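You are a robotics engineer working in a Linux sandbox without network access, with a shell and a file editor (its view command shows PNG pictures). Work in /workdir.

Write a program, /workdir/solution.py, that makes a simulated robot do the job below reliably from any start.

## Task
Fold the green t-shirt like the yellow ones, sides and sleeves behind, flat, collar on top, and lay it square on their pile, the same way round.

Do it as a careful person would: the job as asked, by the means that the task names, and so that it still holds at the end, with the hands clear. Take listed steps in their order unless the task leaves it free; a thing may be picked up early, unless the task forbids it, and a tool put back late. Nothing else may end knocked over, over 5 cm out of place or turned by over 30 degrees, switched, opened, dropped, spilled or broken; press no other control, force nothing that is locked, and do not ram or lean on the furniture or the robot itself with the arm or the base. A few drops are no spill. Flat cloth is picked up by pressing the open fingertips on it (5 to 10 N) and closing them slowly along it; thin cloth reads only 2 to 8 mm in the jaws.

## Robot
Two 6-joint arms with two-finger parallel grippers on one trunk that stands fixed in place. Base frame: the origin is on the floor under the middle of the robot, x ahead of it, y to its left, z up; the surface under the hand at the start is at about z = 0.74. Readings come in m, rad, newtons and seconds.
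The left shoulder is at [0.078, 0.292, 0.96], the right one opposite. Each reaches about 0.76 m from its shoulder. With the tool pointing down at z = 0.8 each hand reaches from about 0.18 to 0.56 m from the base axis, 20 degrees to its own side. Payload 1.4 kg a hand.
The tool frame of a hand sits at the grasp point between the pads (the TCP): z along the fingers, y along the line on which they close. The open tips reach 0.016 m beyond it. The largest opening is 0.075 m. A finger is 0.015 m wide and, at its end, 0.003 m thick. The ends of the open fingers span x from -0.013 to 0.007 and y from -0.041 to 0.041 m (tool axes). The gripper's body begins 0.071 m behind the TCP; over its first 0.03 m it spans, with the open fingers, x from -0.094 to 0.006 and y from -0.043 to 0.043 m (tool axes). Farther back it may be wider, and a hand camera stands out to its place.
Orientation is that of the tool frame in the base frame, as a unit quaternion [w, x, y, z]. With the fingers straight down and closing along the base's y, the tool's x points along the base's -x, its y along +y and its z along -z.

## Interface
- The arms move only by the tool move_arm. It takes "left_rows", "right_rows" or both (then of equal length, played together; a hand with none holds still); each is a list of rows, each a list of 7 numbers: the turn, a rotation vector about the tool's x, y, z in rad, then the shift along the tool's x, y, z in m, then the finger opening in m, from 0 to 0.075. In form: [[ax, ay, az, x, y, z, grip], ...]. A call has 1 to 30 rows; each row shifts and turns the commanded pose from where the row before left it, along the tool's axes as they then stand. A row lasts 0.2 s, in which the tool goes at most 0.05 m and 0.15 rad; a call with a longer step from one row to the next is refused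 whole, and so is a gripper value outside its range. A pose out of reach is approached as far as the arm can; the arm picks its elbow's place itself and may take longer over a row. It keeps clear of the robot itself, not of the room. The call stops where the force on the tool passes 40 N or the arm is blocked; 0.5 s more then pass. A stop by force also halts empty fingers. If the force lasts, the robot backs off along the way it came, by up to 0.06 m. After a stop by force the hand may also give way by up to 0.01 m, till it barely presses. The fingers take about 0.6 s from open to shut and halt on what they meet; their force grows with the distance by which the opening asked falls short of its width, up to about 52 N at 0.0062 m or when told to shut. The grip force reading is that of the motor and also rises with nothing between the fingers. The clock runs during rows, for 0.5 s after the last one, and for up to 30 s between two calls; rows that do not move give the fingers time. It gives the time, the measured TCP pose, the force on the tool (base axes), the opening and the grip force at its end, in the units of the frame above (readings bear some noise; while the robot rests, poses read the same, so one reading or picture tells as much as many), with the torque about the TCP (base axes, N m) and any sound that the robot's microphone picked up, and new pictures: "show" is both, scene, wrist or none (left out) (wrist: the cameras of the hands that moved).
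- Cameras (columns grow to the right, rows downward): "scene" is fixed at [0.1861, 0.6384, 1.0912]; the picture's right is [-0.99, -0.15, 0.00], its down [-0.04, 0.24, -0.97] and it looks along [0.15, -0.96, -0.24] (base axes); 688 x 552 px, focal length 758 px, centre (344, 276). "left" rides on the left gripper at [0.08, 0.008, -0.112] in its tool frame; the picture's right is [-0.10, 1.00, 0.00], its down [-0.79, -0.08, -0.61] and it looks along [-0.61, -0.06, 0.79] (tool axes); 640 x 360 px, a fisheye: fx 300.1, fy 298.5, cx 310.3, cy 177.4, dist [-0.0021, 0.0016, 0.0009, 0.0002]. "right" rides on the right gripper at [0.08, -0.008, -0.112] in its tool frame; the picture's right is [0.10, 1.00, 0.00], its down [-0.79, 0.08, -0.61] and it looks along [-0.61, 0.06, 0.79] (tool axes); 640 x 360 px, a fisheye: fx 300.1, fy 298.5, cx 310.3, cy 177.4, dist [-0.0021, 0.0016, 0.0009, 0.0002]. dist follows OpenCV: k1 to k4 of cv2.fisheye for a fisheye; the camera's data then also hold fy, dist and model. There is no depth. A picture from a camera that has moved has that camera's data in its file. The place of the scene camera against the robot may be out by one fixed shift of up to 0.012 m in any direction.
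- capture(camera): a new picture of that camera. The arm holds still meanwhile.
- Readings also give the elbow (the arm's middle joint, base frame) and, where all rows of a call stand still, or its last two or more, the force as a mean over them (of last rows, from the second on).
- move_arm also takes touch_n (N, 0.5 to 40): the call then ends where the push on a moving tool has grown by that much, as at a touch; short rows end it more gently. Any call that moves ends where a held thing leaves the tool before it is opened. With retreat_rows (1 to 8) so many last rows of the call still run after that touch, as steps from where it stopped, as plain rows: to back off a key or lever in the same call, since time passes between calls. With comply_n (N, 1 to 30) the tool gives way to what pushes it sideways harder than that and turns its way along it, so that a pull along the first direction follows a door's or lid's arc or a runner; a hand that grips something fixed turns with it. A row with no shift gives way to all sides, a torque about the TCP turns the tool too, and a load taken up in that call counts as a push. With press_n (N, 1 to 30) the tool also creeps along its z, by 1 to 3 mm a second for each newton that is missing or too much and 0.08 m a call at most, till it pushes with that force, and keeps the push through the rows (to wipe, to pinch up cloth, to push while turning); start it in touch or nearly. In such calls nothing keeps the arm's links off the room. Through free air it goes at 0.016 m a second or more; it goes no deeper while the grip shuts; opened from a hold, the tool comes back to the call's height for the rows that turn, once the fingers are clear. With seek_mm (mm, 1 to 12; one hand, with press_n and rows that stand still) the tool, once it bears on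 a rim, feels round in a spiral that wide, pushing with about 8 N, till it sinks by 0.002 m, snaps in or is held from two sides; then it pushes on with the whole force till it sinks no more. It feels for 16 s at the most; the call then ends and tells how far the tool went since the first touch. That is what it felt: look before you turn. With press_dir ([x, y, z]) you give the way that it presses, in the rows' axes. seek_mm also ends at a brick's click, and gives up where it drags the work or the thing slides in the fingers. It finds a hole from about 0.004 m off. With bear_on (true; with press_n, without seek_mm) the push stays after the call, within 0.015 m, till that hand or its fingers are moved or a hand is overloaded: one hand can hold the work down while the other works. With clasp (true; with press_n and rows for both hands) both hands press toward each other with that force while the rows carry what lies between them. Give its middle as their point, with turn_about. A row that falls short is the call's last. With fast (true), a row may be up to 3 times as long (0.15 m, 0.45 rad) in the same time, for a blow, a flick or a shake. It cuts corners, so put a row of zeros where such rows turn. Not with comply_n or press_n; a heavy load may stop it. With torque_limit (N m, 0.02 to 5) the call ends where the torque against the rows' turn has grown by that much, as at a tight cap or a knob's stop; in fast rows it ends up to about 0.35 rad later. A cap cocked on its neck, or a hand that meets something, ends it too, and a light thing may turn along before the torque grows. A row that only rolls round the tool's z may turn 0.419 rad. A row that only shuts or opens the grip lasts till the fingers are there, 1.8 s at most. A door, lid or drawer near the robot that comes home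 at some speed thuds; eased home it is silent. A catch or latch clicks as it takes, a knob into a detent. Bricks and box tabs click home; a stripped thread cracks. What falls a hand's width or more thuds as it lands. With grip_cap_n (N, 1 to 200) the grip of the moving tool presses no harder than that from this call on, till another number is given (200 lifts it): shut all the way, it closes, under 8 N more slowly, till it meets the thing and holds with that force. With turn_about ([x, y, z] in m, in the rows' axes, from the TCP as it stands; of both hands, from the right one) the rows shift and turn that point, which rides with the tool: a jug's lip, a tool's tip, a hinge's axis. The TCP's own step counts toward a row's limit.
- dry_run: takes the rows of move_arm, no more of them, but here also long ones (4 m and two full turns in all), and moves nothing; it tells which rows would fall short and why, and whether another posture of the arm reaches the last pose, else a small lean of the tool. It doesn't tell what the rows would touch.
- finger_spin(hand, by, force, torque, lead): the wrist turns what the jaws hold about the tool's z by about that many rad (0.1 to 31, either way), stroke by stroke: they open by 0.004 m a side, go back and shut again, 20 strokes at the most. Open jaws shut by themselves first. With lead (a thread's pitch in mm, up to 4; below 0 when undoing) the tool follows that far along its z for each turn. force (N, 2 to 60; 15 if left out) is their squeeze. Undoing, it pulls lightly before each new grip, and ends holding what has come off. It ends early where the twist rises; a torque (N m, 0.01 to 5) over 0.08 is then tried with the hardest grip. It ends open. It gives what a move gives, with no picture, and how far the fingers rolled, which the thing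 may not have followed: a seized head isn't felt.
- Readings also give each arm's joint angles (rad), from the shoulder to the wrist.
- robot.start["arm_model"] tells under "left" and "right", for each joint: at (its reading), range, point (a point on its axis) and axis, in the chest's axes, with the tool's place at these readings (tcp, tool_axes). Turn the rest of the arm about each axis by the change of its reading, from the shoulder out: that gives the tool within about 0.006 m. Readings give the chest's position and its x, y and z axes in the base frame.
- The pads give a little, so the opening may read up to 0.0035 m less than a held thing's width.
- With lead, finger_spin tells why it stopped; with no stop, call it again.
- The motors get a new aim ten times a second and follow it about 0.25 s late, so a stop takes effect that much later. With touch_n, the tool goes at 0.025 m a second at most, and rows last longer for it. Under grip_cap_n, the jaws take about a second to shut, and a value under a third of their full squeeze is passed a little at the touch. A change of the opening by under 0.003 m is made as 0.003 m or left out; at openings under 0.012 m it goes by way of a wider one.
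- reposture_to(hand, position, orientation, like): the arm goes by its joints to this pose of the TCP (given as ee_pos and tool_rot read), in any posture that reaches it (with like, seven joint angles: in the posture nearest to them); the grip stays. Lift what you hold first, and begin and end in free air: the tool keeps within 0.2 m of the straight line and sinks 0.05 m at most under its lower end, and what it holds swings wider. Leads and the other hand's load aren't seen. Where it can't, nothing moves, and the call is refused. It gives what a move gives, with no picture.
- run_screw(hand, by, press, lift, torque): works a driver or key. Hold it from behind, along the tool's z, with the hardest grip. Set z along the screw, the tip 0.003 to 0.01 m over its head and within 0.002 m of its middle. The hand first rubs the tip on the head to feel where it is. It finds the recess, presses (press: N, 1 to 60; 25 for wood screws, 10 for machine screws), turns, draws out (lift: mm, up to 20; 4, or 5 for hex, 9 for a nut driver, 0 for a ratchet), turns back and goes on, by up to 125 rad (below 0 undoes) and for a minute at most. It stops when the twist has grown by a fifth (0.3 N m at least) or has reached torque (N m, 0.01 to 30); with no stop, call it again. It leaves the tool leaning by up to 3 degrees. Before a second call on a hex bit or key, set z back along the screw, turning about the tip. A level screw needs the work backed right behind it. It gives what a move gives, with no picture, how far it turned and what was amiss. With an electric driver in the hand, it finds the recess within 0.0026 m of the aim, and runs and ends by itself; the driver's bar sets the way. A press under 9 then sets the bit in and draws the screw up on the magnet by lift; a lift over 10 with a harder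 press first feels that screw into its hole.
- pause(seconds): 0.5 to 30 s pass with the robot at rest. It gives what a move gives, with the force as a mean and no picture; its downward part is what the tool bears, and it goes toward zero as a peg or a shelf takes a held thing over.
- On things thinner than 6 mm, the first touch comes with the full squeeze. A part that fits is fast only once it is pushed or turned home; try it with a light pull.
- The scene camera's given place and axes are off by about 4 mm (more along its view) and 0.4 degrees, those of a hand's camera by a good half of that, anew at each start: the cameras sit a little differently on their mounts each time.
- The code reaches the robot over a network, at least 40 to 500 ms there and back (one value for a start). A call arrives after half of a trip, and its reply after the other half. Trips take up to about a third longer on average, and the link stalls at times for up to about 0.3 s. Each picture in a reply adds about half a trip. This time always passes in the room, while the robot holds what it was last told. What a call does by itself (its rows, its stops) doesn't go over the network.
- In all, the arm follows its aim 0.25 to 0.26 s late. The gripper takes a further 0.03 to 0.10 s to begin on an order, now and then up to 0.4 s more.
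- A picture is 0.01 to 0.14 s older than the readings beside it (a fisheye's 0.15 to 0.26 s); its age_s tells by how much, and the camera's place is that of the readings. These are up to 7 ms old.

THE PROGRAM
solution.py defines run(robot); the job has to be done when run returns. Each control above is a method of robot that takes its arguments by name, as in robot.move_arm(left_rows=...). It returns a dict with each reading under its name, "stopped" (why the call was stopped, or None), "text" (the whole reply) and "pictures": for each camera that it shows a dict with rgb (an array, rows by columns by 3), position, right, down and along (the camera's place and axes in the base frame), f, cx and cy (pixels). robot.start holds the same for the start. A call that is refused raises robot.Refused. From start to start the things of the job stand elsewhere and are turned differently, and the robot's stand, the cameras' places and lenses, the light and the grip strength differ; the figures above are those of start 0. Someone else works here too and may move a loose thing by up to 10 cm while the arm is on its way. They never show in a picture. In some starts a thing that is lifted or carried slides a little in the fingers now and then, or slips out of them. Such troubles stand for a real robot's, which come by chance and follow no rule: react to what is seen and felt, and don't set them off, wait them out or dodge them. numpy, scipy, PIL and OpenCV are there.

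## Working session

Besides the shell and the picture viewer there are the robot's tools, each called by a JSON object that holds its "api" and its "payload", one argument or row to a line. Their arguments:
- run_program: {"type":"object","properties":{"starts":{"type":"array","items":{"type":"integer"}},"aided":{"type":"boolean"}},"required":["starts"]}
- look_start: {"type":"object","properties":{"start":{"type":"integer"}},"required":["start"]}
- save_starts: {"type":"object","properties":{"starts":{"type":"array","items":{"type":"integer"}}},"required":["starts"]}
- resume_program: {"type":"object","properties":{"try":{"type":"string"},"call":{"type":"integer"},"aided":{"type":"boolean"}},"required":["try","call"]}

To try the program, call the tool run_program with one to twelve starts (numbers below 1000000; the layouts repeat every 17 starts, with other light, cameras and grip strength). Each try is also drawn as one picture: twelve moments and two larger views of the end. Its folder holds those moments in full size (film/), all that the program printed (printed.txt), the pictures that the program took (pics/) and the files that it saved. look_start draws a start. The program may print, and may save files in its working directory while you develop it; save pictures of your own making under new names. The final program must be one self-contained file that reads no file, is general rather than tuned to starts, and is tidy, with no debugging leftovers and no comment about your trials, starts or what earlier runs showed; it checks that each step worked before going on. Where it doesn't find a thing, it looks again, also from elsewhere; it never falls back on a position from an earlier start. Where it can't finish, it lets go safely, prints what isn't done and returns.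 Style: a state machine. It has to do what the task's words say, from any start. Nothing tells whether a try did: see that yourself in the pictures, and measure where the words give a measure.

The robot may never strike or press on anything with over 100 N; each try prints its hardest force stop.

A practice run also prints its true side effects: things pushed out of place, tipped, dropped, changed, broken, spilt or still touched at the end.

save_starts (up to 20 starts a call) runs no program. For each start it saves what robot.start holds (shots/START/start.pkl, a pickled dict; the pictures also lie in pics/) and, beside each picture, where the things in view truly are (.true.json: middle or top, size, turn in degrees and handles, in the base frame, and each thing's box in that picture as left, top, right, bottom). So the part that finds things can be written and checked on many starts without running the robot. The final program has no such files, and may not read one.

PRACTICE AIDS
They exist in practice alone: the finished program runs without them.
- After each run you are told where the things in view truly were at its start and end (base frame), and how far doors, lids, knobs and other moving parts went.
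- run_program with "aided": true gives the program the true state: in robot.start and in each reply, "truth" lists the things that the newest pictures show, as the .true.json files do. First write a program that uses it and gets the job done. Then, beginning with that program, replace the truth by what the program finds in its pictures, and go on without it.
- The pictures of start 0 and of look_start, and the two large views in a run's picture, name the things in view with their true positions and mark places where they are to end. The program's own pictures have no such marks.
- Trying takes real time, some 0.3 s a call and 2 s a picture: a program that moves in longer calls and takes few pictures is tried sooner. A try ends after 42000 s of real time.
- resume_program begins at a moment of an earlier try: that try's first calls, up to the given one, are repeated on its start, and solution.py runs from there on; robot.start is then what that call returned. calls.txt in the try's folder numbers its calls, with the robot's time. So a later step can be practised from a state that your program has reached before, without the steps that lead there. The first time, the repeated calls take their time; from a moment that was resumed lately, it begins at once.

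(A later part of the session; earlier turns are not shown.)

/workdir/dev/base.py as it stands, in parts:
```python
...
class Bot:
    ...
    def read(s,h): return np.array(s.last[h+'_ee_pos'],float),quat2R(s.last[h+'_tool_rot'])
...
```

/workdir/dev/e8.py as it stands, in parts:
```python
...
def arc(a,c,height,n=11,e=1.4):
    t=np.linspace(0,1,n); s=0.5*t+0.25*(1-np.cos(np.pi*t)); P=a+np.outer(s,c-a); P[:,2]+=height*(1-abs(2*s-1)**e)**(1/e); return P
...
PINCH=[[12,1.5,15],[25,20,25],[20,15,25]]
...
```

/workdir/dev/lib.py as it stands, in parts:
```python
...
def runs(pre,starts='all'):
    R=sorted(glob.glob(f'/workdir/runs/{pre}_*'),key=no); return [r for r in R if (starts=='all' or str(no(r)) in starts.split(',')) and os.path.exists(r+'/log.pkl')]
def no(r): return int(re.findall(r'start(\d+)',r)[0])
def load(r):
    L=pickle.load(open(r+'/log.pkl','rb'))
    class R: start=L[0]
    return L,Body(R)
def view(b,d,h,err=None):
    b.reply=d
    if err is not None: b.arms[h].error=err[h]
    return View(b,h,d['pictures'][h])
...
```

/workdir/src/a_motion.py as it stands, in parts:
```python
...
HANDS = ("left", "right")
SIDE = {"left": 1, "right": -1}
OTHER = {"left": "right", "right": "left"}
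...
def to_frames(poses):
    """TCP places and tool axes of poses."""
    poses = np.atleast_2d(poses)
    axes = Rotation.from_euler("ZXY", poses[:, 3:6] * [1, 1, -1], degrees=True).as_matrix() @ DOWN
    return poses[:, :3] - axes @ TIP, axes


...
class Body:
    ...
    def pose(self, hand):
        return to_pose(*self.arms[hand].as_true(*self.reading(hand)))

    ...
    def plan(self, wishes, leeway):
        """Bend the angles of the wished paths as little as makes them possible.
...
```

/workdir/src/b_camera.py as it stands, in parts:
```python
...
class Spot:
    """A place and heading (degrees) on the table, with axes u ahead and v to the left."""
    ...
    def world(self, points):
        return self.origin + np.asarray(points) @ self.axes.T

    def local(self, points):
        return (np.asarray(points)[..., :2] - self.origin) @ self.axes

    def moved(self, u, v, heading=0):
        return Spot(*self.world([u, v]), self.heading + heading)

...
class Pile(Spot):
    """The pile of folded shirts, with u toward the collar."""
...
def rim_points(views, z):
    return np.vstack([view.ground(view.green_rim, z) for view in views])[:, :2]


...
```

View /workdir/dev/v.png

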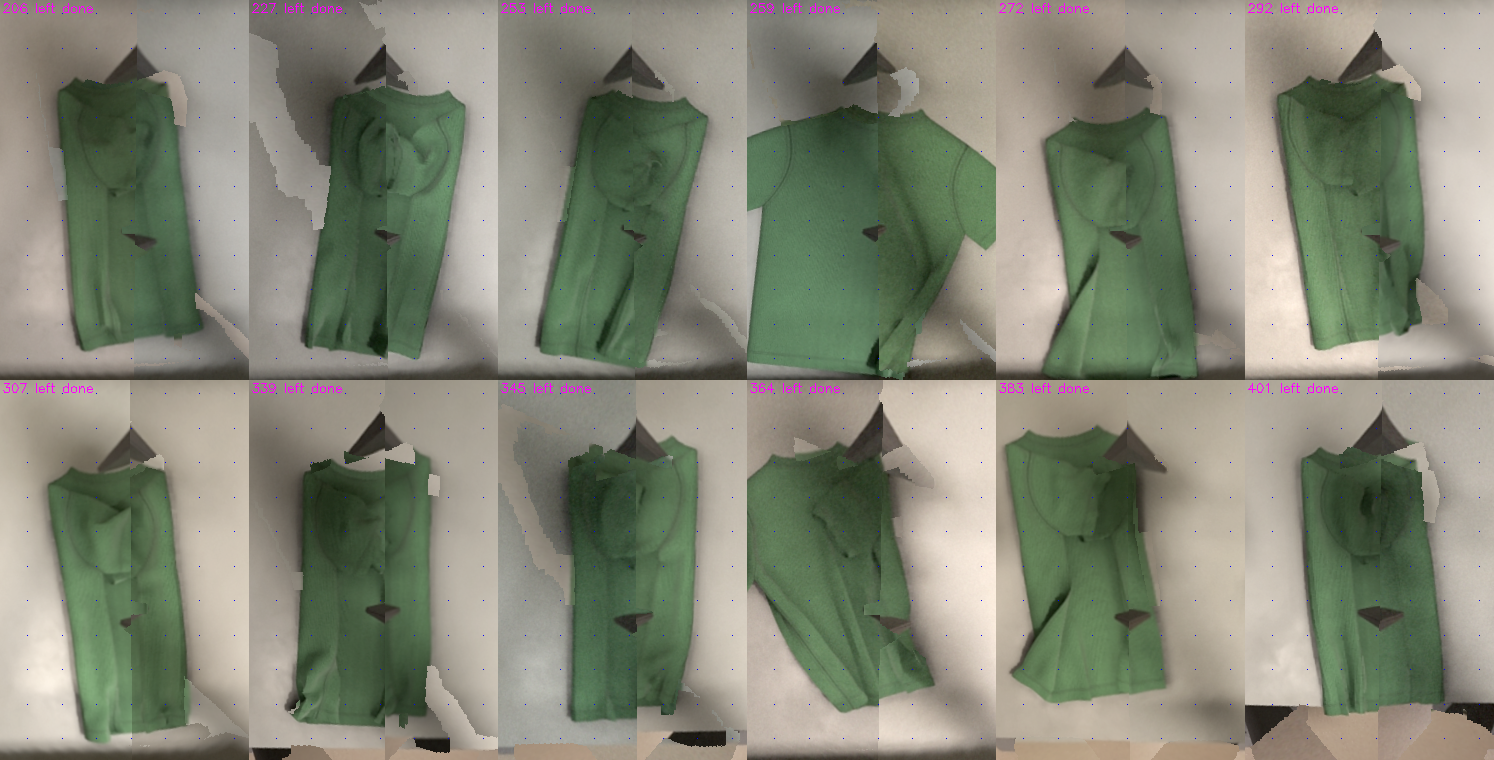

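View /workdir/dev/v2.png

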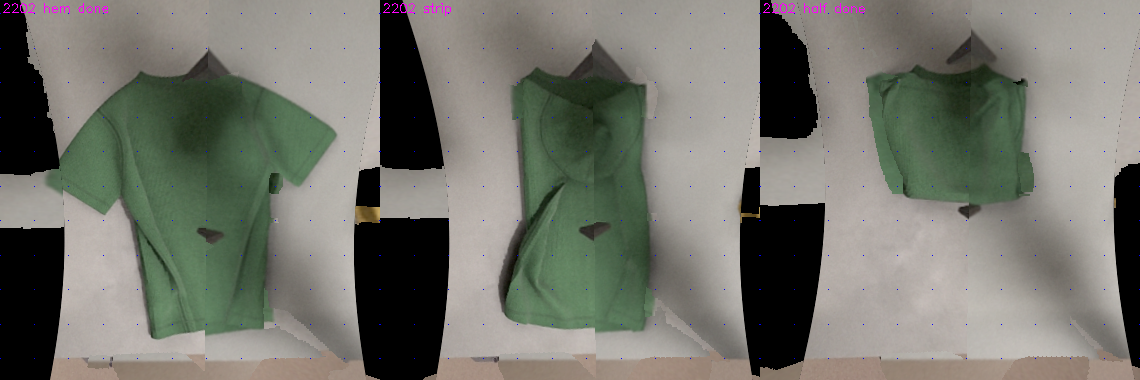

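```bash
cd /workdir/dev; export OMP_NUM_THREADS=1
grep -h STOP ../runs/0{05,06,07,08,10}_*/say.txt | sed -E 's/[0-9.]+/N/g' | sed -E "s/STOP [a-zN ]+ (None|the|force)/\1/" | cut -c1-130 | sort | uniq -c | sort -rn | head -12
grep -H "RES slid" ../runs/008_*/say.txt | cut -c9-
python top.py 5 008 227,253,292,307,339,345,364,383,401,259 0.17,0.72,-0.28,0.32,0.002 "slid"
cat > c6.py <<'E'
from lib import *
exec(open('e8.py').read().split('class X')[0])
L,b=load(runs('010')[0])
import time
def side(S,h,U=.025):
    k=SIDE[h]; g=OTHER[h]; out=[]
    for f in (0,1):
        W={h:arc(S.pose(.283,k*.223,0,30*k,0,5),S.pose(.288,-k*.017,.018,-20*k,15*k,10),.10),g:arc(S.pose(U,k*.147,0,160*f*k),S.pose(U,k*.055,.016,160*f*k,15*k*(1-2*f)),.035)}
        out.append(b.plan(W,PINCH))
    return out
for x in (.20,.23,.26,.29):
  for yaw in (-10,0,10):
    print(x,yaw,[' '.join(f'{c:4.0f}' for P,c in side(Spot(x,y,yaw),'right')) for y in (-.06,-.03,0,.03,.06)],flush=True)
for P,c in side(Spot(.24,0,0),'right'):
    for h in P: print(h,P[h][::5])
E
time python c6.py
```

```text
     13   None ['right hand out of re: row N (row N: the arm would meet the other arm; short by N m and N rad)']
     12   None ['left hand out of rea: row N (row N: the arm would meet the other arm; short by N m and N rad)']
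     12   None ["left hand out of rea: row N (row N: the arm would meet the robot's body; short by N m and N rad)"]
     11   None ['right hand out of reach, approached as far as the arm can: row N (row N: the arm would meet the other arm; short by N m a
      8   None ['left hand out of reach, approached as far as the arm can: row N (row N: the arm would meet the other arm; short by N m an
      5   None ["right hand out of reach, approached as far as the arm can: row N (row N: the arm would meet the robot's body; short by N 
      4   None ["left hand out of reach, approached as far as the arm can: row N (row N: the arm would meet the robot's body; short by N m
      3   None ["right hand out of re: row N (row N: the arm would meet the robot's body; short by N m and N rad)"]
      2   STOP left slide stopped in row N (left hand): the force on the tool passed its limit at N N (the readings are from after the sto
      2   STOP half down stopped in row N (left hand): the force on the tool passed its limit at N N (the readings are from after the stop
      1   STOP right fold stopped in row N (right hand): the held thing left the tool; the commanded pose is now the measured one ['right 
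      1   STOP right fold stopped in row N (left hand): the held thing left the tool; the commanded pose is now the measured one []
008_start292/say.txt:RES slid 0.747 1.0 [[11,-156,2],[-11,144,2],[281,249,2],[322,-210,3],[381,26,2]]
008_start307/say.txt:RES slid 0.749 1.0 [[2,-156,2],[-14,145,2],[267,242,1],[315,-214,3],[373,23,2]]
008_start339/say.txt:RES slid 0.747 1.0 [[9,-159,2],[7,142,3],[314,223,3],[315,-238,3],[393,-7,2]]
008_start345/say.txt:RES slid 0.747 1.0 [[-16,-163,2],[5,134,2],[317,191,2],[278,-269,3],[376,-46,2]]
008_start364/say.txt:RES slid 0.761 1.0 [[26,-153,2],[-24,143,2],[221,290,2],[343,-154,2],[359,88,2]]
008_start383/say.txt:RES slid 0.747 1.0 [[24,-138,2],[-10,160,2],[286,273,3],[337,-184,2],[389,54,2]]
008_start401/say.txt:RES slid 0.747 1.0 [[15,-153,2],[5,146,-1],[307,238,3],[324,-221,2],[394,11,2]]
(550, 1505, 3)
0.2 -10 ['  14  inf', '   8  inf', '   6  inf', '   5  inf', '   6  inf']
0.2 0 ['  10   21', '   8   23', '   5   24', '   5   27', '   8   29']
0.2 10 ['   8   16', '   3   29', '   4   10', '   6   11', '   9   17']
0.23 -10 ['  18   17', '  13   17', '   9   18', '   7   19', '   8   25']
0.23 0 ['  21   18', '   7    6', '   4   10', '   5    6', '   8    8']
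0.23 10 ['  14   23', '   8   17', '  10   19', '   8   14', '  12    8']
0.26 -10 ['  22   37', '  13    7', '   6    3', '   5    3', '   8    5']
0.26 0 ['  26   14', '   8    6', '   2   12', '   3    2', '   5    3']
0.26 10 ['  19   18', '  12   15', '   9    9', '   9    8', '  14    8']
0.29 -10 ['  39    5', '  16    2', '   2    1', '   3    2', '   4    3']
0.29 0 ['  10   11', '  16    6', '   4    4', '   6    4', '   6    4']
0.29 10 ['  26   21', '  20   13', '  13   11', '  34   14', '  14   12']
right [[  0.523  -0.223   0.74  -29.323  -0.096  -0.364]
 [  0.525  -0.103   0.849   2.458  -5.338  14.19 ]
 [  0.528   0.017   0.758  29.174   0.868  20.039]]
left [[  0.265  -0.147   0.74    9.463  -0.185  -9.355]
 [  0.265  -0.101   0.783  10.829  -7.664   5.113]
 [  0.265  -0.055   0.756  -2.166 -15.211  -5.824]]
right [[  0.523  -0.223   0.74  -25.547   0.211  -2.996]
 [  0.525  -0.103   0.849   0.913   6.065  10.971]
 [  0.528   0.017   0.758  23.676   7.502  19.159]]
left [[   0.265   -0.147    0.74  -151.79     0.243   18.656]
 [   0.265   -0.101    0.783 -170.325    7.405   14.334]
 [   0.265   -0.055    0.756 -162.643   21.772   20.282]]
real	1m12.298s
user	1m12.119s
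sys	0m0.148s
```

View /workdir/dev/v.png

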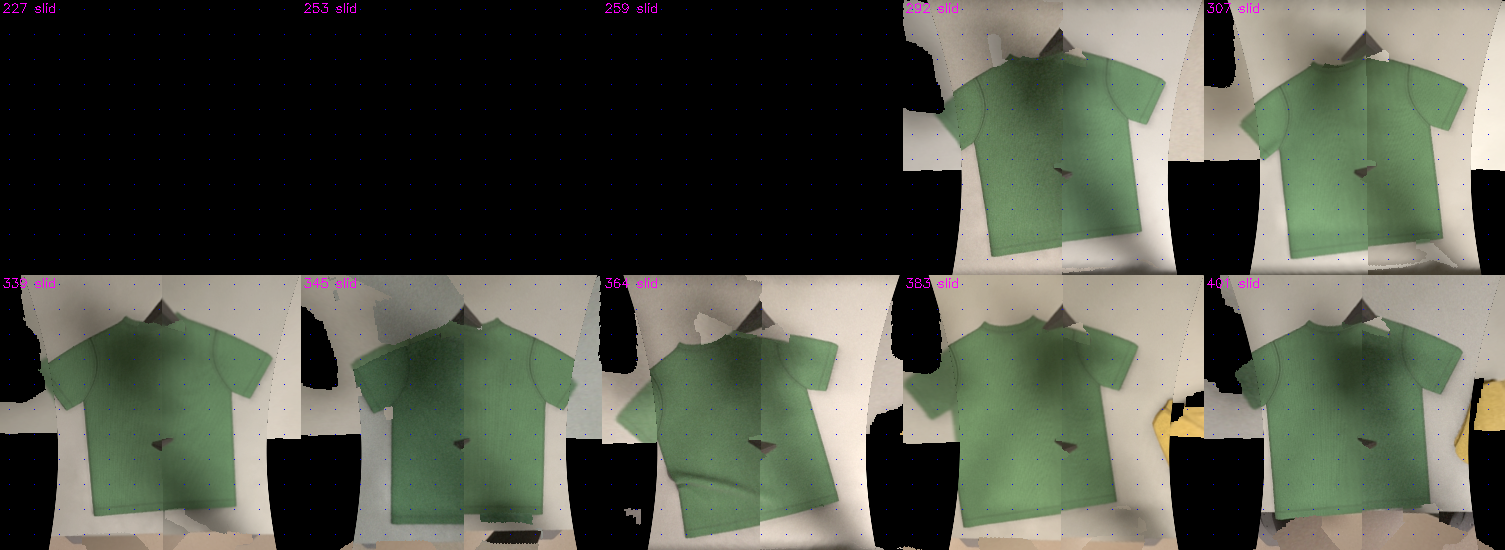

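```bash
cd /workdir/dev; export OMP_NUM_THREADS=1; cat > c7.py <<'E'
from lib import *
for r in runs('008'):
    L,b=load(r)
    for i,d in enumerate(L):
        if d['tag'] in ('right press','left press') and d['pictures']:
            k=SIDE[d['tag'].split()[0]]; out=f"{no(r)} {d['tag'][0]}"
            for h in HANDS:
                v=view(b,d,h,L[-1]['error']); p=b.pose(h); S=Spot(*p[:2],p[3]+90)
                if S.axes[1,0]*k<0: S=S.moved(0,0,180); sg=-1
                else: sg=1
                R=S.local(rim_points([v],p[2])); m=(abs(R[:,1])<.025)&(abs(R[:,1])>.008)&(abs(R[:,0])<.02); e=np.median(R[m,0])*1000 if m.sum() else np.nan
                n=L[i+1]; f=L[i+2]
                out+=f" | {'cuff' if SIDE[h]==k else 'hem '} e={e:4.0f} z={p[2]*1000-740:4.1f} outerup={sg*p[4]:3.0f} lean={p[5]:3.0f} F={d[h+'_wrist_force'][2]:3.0f} w={n[h+'_gripper_width']*1000:.1f}/{n[h+'_grasp_force']:2.0f} {f[h+'_gripper_width']*1000:.1f}"
            print(out)
print()
for r in runs('010'):
    L,b=load(r)
    for i,d in enumerate(L):
        if d['tag'] in ('hem shut','cuff shut') and d['pictures']:
            out=f"{no(r)} {d['tag'][:4]}"
            for h in d['pictures']:
                b.arms[h].error=L[-1]['error'][h]; b.reply=L[i-1]; p0=b.pose(h); b.reply=d; p=b.pose(h)
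                out+=f" | {h[0]} z0={p0[2]*1000-740:4.1f} z={p[2]*1000-740:4.1f} outerup={SIDE[h]*p[4]:3.0f} lean={p[5]:3.0f} F={L[i-1][h+'_wrist_force'][2]:3.0f},{d[h+'_wrist_force'][2]:3.0f} w={d[h+'_gripper_width']*1000:.1f}/{d[h+'_grasp_force']:2.0f}"
            print(out)
E
python c7.py
```

```text
206 r | hem  e=  13 z=10.7 outerup= -0 lean= -0 F=  9 w=3.1/54 2.9 | cuff e=   6 z= 0.9 outerup= -0 lean=  5 F=  6 w=1.8/54 1.8
206 l | cuff e=   3 z= 5.4 outerup= -0 lean=  4 F= 10 w=2.3/54 2.3 | hem  e=   4 z= 5.6 outerup= -0 lean=-10 F= 10 w=2.3/54 2.1
227 r | hem  e=  17 z= 6.6 outerup= -0 lean= -8 F= 10 w=4.7/11 4.7 | cuff e=  -1 z=-1.2 outerup=  0 lean= -1 F=  3 w=3.1/ 6 1.5
227 l | cuff e= -10 z= 1.8 outerup= -0 lean=  4 F=  8 w=2.5/16 2.5 | hem  e=  11 z= 1.9 outerup= -0 lean= -4 F= 13 w=1.9/50 1.9
253 r | hem  e=  14 z=10.5 outerup=  0 lean=-14 F=  9 w=3.2/17 3.2 | cuff e=   4 z= 1.5 outerup= -0 lean=-10 F= 10 w=1.6/54 1.6
253 l | cuff e=  11 z= 4.4 outerup=  1 lean=  4 F= 10 w=2.4/54 2.4 | hem  e=   2 z= 5.4 outerup= -0 lean=-10 F=  8 w=2.0/54 2.0
259 r | hem  e=  19 z=14.6 outerup= -1 lean=-20 F=  8 w=2.2/58 1.9 | cuff e=  17 z=-2.4 outerup=  1 lean= -5 F=  0 w=0.0/24 0.0
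259 l | cuff e=  -6 z= 7.6 outerup= -0 lean=  2 F=  9 w=0.0/43 0.0 | hem  e= -10 z=-3.3 outerup=  1 lean=-10 F=  2 w=0.0/40 0.0
272 r | hem  e=  17 z=12.7 outerup= -1 lean=-18 F=  9 w=1.8/52 1.8 | cuff e=  11 z=-0.7 outerup= -0 lean= -9 F=  4 w=2.2/52 2.2
272 l | cuff e=   2 z= 4.5 outerup= -0 lean=-19 F=  7 w=2.0/52 1.9 | hem  e=  -7 z= 7.4 outerup= -0 lean=-26 F=  7 w=0.0/36 0.0
292 r | hem  e=   0 z=10.1 outerup=  0 lean= -2 F=  8 w=3.3/39 3.0 | cuff e=   0 z=-3.2 outerup=  0 lean= 12 F=  4 w=1.8/52 1.8
292 l | cuff e=  -3 z= 2.0 outerup= -0 lean=  2 F=  9 w=1.2/52 1.2 | hem  e=  -6 z= 0.2 outerup= -1 lean= -6 F= 11 w=2.1/52 1.8
307 r | hem  e=  -0 z= 5.7 outerup= -0 lean= -5 F=  8 w=2.1/46 1.8 | cuff e=   2 z= 2.4 outerup= -0 lean=  3 F=  8 w=2.1/57 1.8
307 l | cuff e=   5 z= 0.8 outerup=  0 lean= -8 F=  2 w=1.6/58 1.6 | hem  e=  -1 z= 8.1 outerup=  0 lean=-15 F=  9 w=1.8/57 1.8
339 r | hem  e=  12 z= 5.1 outerup= -0 lean= -0 F= 10 w=1.8/54 1.8 | cuff e=   5 z= 2.8 outerup= -0 lean=  6 F=  7 w=1.8/54 1.8
339 l | cuff e=  -2 z= 1.9 outerup= -1 lean=  4 F=  5 w=2.1/54 2.1 | hem  e= nan z= 9.9 outerup= -1 lean= 17 F=  8 w=1.8/51 1.8
345 r | hem  e=  -0 z=14.3 outerup= -0 lean=-11 F=  7 w=2.2/50 2.2 | cuff e=  -0 z=-1.4 outerup=  0 lean= -1 F=  1 w=1.8/50 1.5
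345 l | cuff e=  -9 z=10.9 outerup= -0 lean= 10 F= 10 w=1.8/50 1.8 | hem  e=  -3 z= 0.2 outerup= -0 lean= -6 F= 10 w=2.0/50 1.8
364 r | hem  e=  10 z=14.2 outerup=  0 lean=  2 F=  9 w=2.6/45 2.4 | cuff e=  -5 z= 9.5 outerup=  0 lean=  9 F=  8 w=1.5/53 1.5
364 l | cuff e= -11 z= 8.9 outerup=  0 lean= -4 F= 11 w=0.0/39 0.0 | hem  e=  -3 z=15.0 outerup= -0 lean=-14 F= 10 w=2.0/46 1.9
383 r | hem  e=   1 z=14.6 outerup= -0 lean= -6 F=  8 w=1.8/58 1.6 | cuff e=  -1 z=14.7 outerup= -0 lean=  8 F=  8 w=1.8/59 1.6
383 l | cuff e=  10 z= 6.7 outerup= -1 lean=  4 F=  9 w=2.9/58 2.9 | hem  e=   9 z=21.1 outerup= -1 lean= -8 F=  8 w=0.0/44 0.0
401 r | hem  e=   4 z= 8.0 outerup= -0 lean= -0 F=  9 w=2.4/12 2.1 | cuff e=   0 z= 9.7 outerup=  0 lean=  9 F=  8 w=1.8/50 1.8
401 l | cuff e=   5 z= 3.5 outerup= -1 lean=  3 F=  9 w=2.1/51 2.1 | hem  e=  19 z=11.3 outerup= -1 lean= -5 F=  8 w=3.0/49 3.0

2040 hem  | r z0= 6.1 z= 3.5 outerup= -0 lean=-19 F=  0,  7 w=0.0/39 | l z0= 6.7 z= 1.8 outerup= -0 lean=-20 F=  0,  7 w=1.8/52
2040 hem  | r z0= 7.7 z= 3.4 outerup= -0 lean=-19 F=  0,  8 w=0.0/40
2064 hem  | r z0= 3.7 z= 2.3 outerup= -0 lean=  0 F=  2,  8 w=0.0/40 | l z0= 5.9 z= 4.2 outerup= -0 lean=-18 F=  2,  9 w=0.0/40
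2064 hem  | r z0= 6.0 z= 1.9 outerup= -0 lean=  0 F=  1, 12 w=0.0/40 | l z0= 6.5 z= 4.2 outerup= -1 lean=-18 F= -0,  8 w=0.0/40
2076 hem  | r z0= 3.8 z= 1.5 outerup= -0 lean= -1 F=  2,  8 w=0.0/41 | l z0= 5.8 z= 1.8 outerup= -0 lean=-16 F=  1,  7 w=0.0/42
2076 hem  | r z0= 5.9 z= 1.6 outerup= -0 lean= -1 F=  1,  8 w=1.7/ 1 | l z0= 8.3 z= 1.8 outerup= -0 lean=-17 F=  0, 10 w=0.0/42
2096 hem  | r z0= 3.6 z= 1.0 outerup=  1 lean=  1 F=  1,  9 w=1.7/50 | l z0= 4.0 z= 4.3 outerup= -0 lean=  0 F=  7,  6 w=0.0/37
2096 hem  | l z0= 4.7 z= 3.8 outerup= -1 lean= -1 F=  2,  8 w=0.0/35
2121 hem  | r z0= 1.9 z= 0.9 outerup=  0 lean= -0 F=  2,  8 w=1.7/51 | l z0= 3.6 z= 2.7 outerup= -0 lean= -0 F=  5,  7 w=1.6/ 0
2121 cuff | r z0= 6.2 z= 2.1 outerup= -1 lean=  5 F= -0,  7 w=0.0/39 | l z0= 6.7 z= 2.2 outerup=  0 lean=  5 F= -0,  8 w=1.8/51
2121 cuff | r z0= 5.4 z= 2.0 outerup= -0 lean=  5 F=  1, 12 w=0.0/39
2128 hem  | r z0= 2.5 z= 1.9 outerup=  0 lean=  0 F=  1,  7 w=0.0/40 | l z0= 4.2 z= 0.7 outerup= -1 lean=-11 F=  1,  8 w=0.0/40
2128 hem  | r z0= 5.0 z= 1.4 outerup= -0 lean=  0 F=  0,  9 w=0.0/40 | l z0= 7.9 z= 0.4 outerup= -1 lean=-11 F=  1,  9 w=1.5/ 1
2152 hem  | r z0= 4.2 z= 0.3 outerup=  0 lean= -0 F=  2,  8 w=1.9/ 1 | l z0= 4.2 z= 2.1 outerup= -1 lean=  0 F=  0,  8 w=0.0/40
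2152 hem  | l z0= 6.1 z= 2.2 outerup= -1 lean= -0 F=  0,  9 w=1.9/ 1
2190 hem  | r z0= 7.1 z= 1.0 outerup= -0 lean=-20 F=  1,  8 w=0.0/45 | l z0= 3.8 z= 0.8 outerup= -0 lean=  0 F=  2,  8 w=0.0/42
2190 hem  | r z0=10.3 z= 0.4 outerup= -0 lean=-21 F=  2, 11 w=0.0/45 | l z0= 5.8 z= 0.9 outerup= -1 lean=  0 F=  2,  9 w=1.9/59
2202 hem  | r z0= 4.5 z= 4.0 outerup=  0 lean=  0 F=  5,  9 w=1.7/58 | l z0= 3.5 z= 1.3 outerup= -0 lean=  1 F=  1,  9 w=1.9/58
2202 cuff | r z0= 4.7 z= 4.8 outerup=  1 lean=  5 F=  5,  7 w=1.5/58 | l z0= 5.1 z= 2.0 outerup= -1 lean=  5 F=  0,  7 w=3.2/ 9
2214 hem  | r z0= 7.7 z= 6.5 outerup=  0 lean=-16 F=  8,  7 w=0.0/41 | l z0= 6.3 z= 5.8 outerup= -0 lean=-17 F=  1,  9 w=0.0/45
2214 hem  | r z0= 8.6 z= 6.5 outerup=  0 lean=-17 F=  3, 10 w=1.4/ 1 | l z0= 7.8 z= 5.5 outerup= -0 lean=-17 F=  1, 10 w=0.0/45
2228 hem  | r z0= 3.4 z= 1.7 outerup=  0 lean= -0 F=  1,  7 w=0.0/44 | l z0= 5.2 z= 3.8 outerup= -0 lean=-19 F=  2,  7 w=0.0/39
2228 hem  | r z0= 4.8 z= 1.5 outerup= -0 lean=  0 F=  1, 12 w=0.0/44 | l z0= 7.8 z= 3.9 outerup= -1 lean=-19 F=  1,  8 w=1.6/57
```

```bash
cd /workdir; cat dev/fake.py; cat dev/fake_hooks.py; cd dev; export OMP_NUM_THREADS=1; python - <<'E'
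from lib import *
L,b=load(runs('010')[0]); print(np.degrees(b.arms['right'].limits))
b.arms['left'].place,b.arms['left'].frame=[a[0] for a in to_frames(np.array([.33,.36,.95,0,0,0]))]
for q in [(.371,-.377,6),(.31,-.442,-9),(.494,-.439,11),(.488,-.454,-24),(.39,-.432,37),(.362,-.458,-35),(.39,-.284,20)]:
    Q=Pile(*q); az=np.degrees(np.arctan2(q[1]+.3,q[0]-.06))
    for a in (-80,80):
        D=Spot(*Q.origin,az+a)
        P,c=b.plan({'right':D.pose(-.11,0,.27,0,-15*np.sign(a),-5)[None]+np.r_[Spot(0,0,az).world([-.06,0]),0,0,0,0]},[[10,10,5]]); print(q,a,P['right'][0],round(c,1))
E
```

```text
"""Kinematics-only stand-in for the robot with drawn pictures of an ideal cloth, to catch errors before a real try."""
import sys,os,pickle,json,time,numpy as np,cv2
sys.path.insert(0,'/workdir')
import solution as S
from scipy.spatial.transform import Rotation as Rot
HANDS=S.HANDS; quat2R=lambda q:Rot.from_quat([*q[1:],q[0]]).as_matrix()
def shirt_truth(t):
    c=np.array(t['own_corners']+[t['neck']])[:,:2]; M=np.array([[0,-.1507],[0,.1507],[.306,.2303],[.306,-.2303],[.385,0]])
    a=M-M.mean(0); b=c-c.mean(0); ang=np.arctan2((a[:,0]*b[:,1]-a[:,1]*b[:,0]).sum(),(a*b).sum()); return S.Spot(*c.mean(0),np.degrees(ang)).moved(*-M.mean(0))
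class Fake:
    class Refused(Exception): pass
    def __init__(s,k):
        s.start=pickle.load(open(f'/workdir/shots/{k%17}/start.pkl','rb'))
        T=s.start['truth']=sum([json.load(open(f'/workdir/shots/{k%17}/pics/000_{c}.true.json'))['things'] for c in('right','left','scene')],[]); s.cur=dict(s.start)
        s.green=shirt_truth([t for t in T if 'green' in t['name']][0]).world(S.SHIRT); y=[t for t in T if 'yellow' in t['name'] and t['centre'][2]>.76][0]; s.Q=S.Spot(*y['centre'][:2],y['yaw']+90)
        b=S.Body(s); s.V={h:S.View(b,h,s.start['pictures'][h]) for h in HANDS}; px=np.dstack(np.meshgrid(np.arange(640.),np.arange(360.))).reshape(-1,2); s.rays={h:v.rays(px) for h,v in s.V.items()}
        s.start['pictures']={h:s.draw(h) for h in HANDS}
    def draw(s,h):
        v=s.V[h]; v.place,v.frame=np.array(s.cur[h+'_ee_pos']),quat2R(s.cur[h+'_tool_rot']); im=np.full((360,640,3),(190,185,180),np.uint8)
        for poly,z,c in ((s.green,.742,(60,110,65)),(s.Q.world(S.FOLDED),.771,(210,170,70)),(s.Q.world([[-.08,-.03],[-.02,-.03],[-.02,.03],[-.08,.03]]),.771,(230,225,220))):
            m=cv2.fillPoly(np.zeros((2000,2000),np.uint8),[((poly+1)*1000).astype(np.int32)],1); g=((v.ground(s.rays[h],z)[:,:2]+1)*1000).astype(np.float32).reshape(360,640,2)
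            im[cv2.remap(m,g[...,0],g[...,1],cv2.INTER_NEAREST)>0]=c
        p,a=v.camera(); return dict(v.picture,rgb=im,position=p,right=a[:,0],down=a[:,1],along=a[:,2])
    def move_arm(s,**kw):
        c=dict(s.cur)
        for h in HANDS:
            rows=kw.get(h+'_rows')
            if not rows: continue
            assert len(rows)<=30; json.dumps(rows)
            p=np.array(c[h+'_ee_pos']); R=quat2R(c[h+'_tool_rot'])
            for r in rows:
                assert np.linalg.norm(r[:3])<=0.15*(3 if kw.get('fast') else 1) and np.linalg.norm(r[3:6])<=0.05*(3 if kw.get('fast') else 1) and 0<=r[6]<=0.075,r
                p=p+R@r[3:6]; R=R@S.turn(r[:3])
            if 'press_n' in kw: p=p+R[:,2]*.004
            q=Rot.from_matrix(R).as_quat(); c[h+'_ee_pos']=list(p); c[h+'_tool_rot']=[q[3],*q[:3]]; c[h+'_gripper_width']=max(r[6],0.004); n=len(rows)
        c['time']+=0.2*n+0.8; s.cur=c; c['pictures']={h:s.draw(h) for h in HANDS if kw.get(h+'_rows') and kw.get('show')}; return c
    def capture(s,camera): return {'pictures':{camera:s.draw(camera)},'truth':s.cur['truth'],'stopped':None}
    def pause(s,seconds): return s.cur
if __name__=='__main__':
    exec(open('/workdir/dev/fake_hooks.py').read())
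    def bp(s,c,l,f=S.Body.plan):
        r=f(s,c,l); S.say('  COST',S.TAG[0].replace(' ','_'),round(r[1],1)); return r
    S.Body.plan=bp; S.Spy.save=lambda s:None
    for k in map(int,sys.argv[1:]):
        d=f'/tmp/fake/start{k}'; os.makedirs(d,exist_ok=True); os.chdir(d); S._out=None; t=time.process_time()
        F=Fake(k); S.run(F); T=open('say.txt').read().split('\n'); print(k,k%17,'t=%.0f cpu=%.0f'%(F.cur['time'],time.process_time()-t),[l for l in T if 'FAIL' in l or 'TRAVEL' in l][:3],' '.join(':'.join(l.split()[1:]) for l in T if 'COST' in l and float(l.split()[-1])>12))
def look(s,t,*a,f=S.X.look,**k):
    if t=='hem done': F.green=s.S.world(np.array([p if p[0]>.1 else p*.6 for p in S.SHIRT]))
    if t=='strip': F.green=s.S.world(np.clip(S.SHIRT,[-1,-.087],[1,.087]))
    return f(s,t,*a,**k)
def pack(s,t,K,f=S.X.pack):
    F.green=K.world(S.rect(.19,.175)); return f(s,t,K)
S.X.look=look; S.X.pack=pack
[[-148.  173.]
 [ -88.  118.]
 [   2.  175.]
 [ -88.   88.]
 [   2.  178.]
 [-118.  118.]]
(0.371, -0.377, 6) -80 [  0.32   -0.253   1.01  -93.906  15.     -5.   ] 0.0
(0.371, -0.377, 6) 80 [  0.268  -0.463   1.01   66.094 -15.     -5.   ] 0.0
(0.31, -0.442, -9) -80 [   0.295   -0.309    1.01  -109.597   15.      -5.   ] 0.0
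(0.31, -0.442, -9) 80 [  0.188  -0.497   1.01   50.403 -15.     -5.   ] 0.0
(0.494, -0.439, 11) -80 [  0.452  -0.312   1.01  -97.759  15.     -5.   ] 0.0
(0.494, -0.439, 11) 80 [  0.386  -0.518   1.01   62.241 -15.     -5.   ] 0.0
(0.488, -0.454, -24) -80 [  0.45   -0.325   1.01  -99.789  15.     -5.   ] 0.0
(0.488, -0.454, -24) 80 [  0.377  -0.529   1.01   60.211 -15.     -5.   ] 0.0
(0.39, -0.432, 37) -80 [   0.357   -0.302    1.01  -101.801   15.      -5.   ] 0.0
(0.39, -0.432, 37) 80 [  0.276  -0.503   1.01   58.199 -15.     -5.   ] 0.0
(0.362, -0.458, -35) -80 [   0.342   -0.325    1.01  -107.618   15.      -5.   ] 0.0
(0.362, -0.458, -35) 80 [  0.242  -0.517   1.01   52.382 -15.     -5.   ] 0.0
(0.39, -0.284, 20) -80 [  0.306  -0.18    1.01  -77.224  15.     -5.   ] 0.0
(0.39, -0.284, 20) 80 [  0.316  -0.396   1.01   82.776 -15.     -5.   ] 0.0
```

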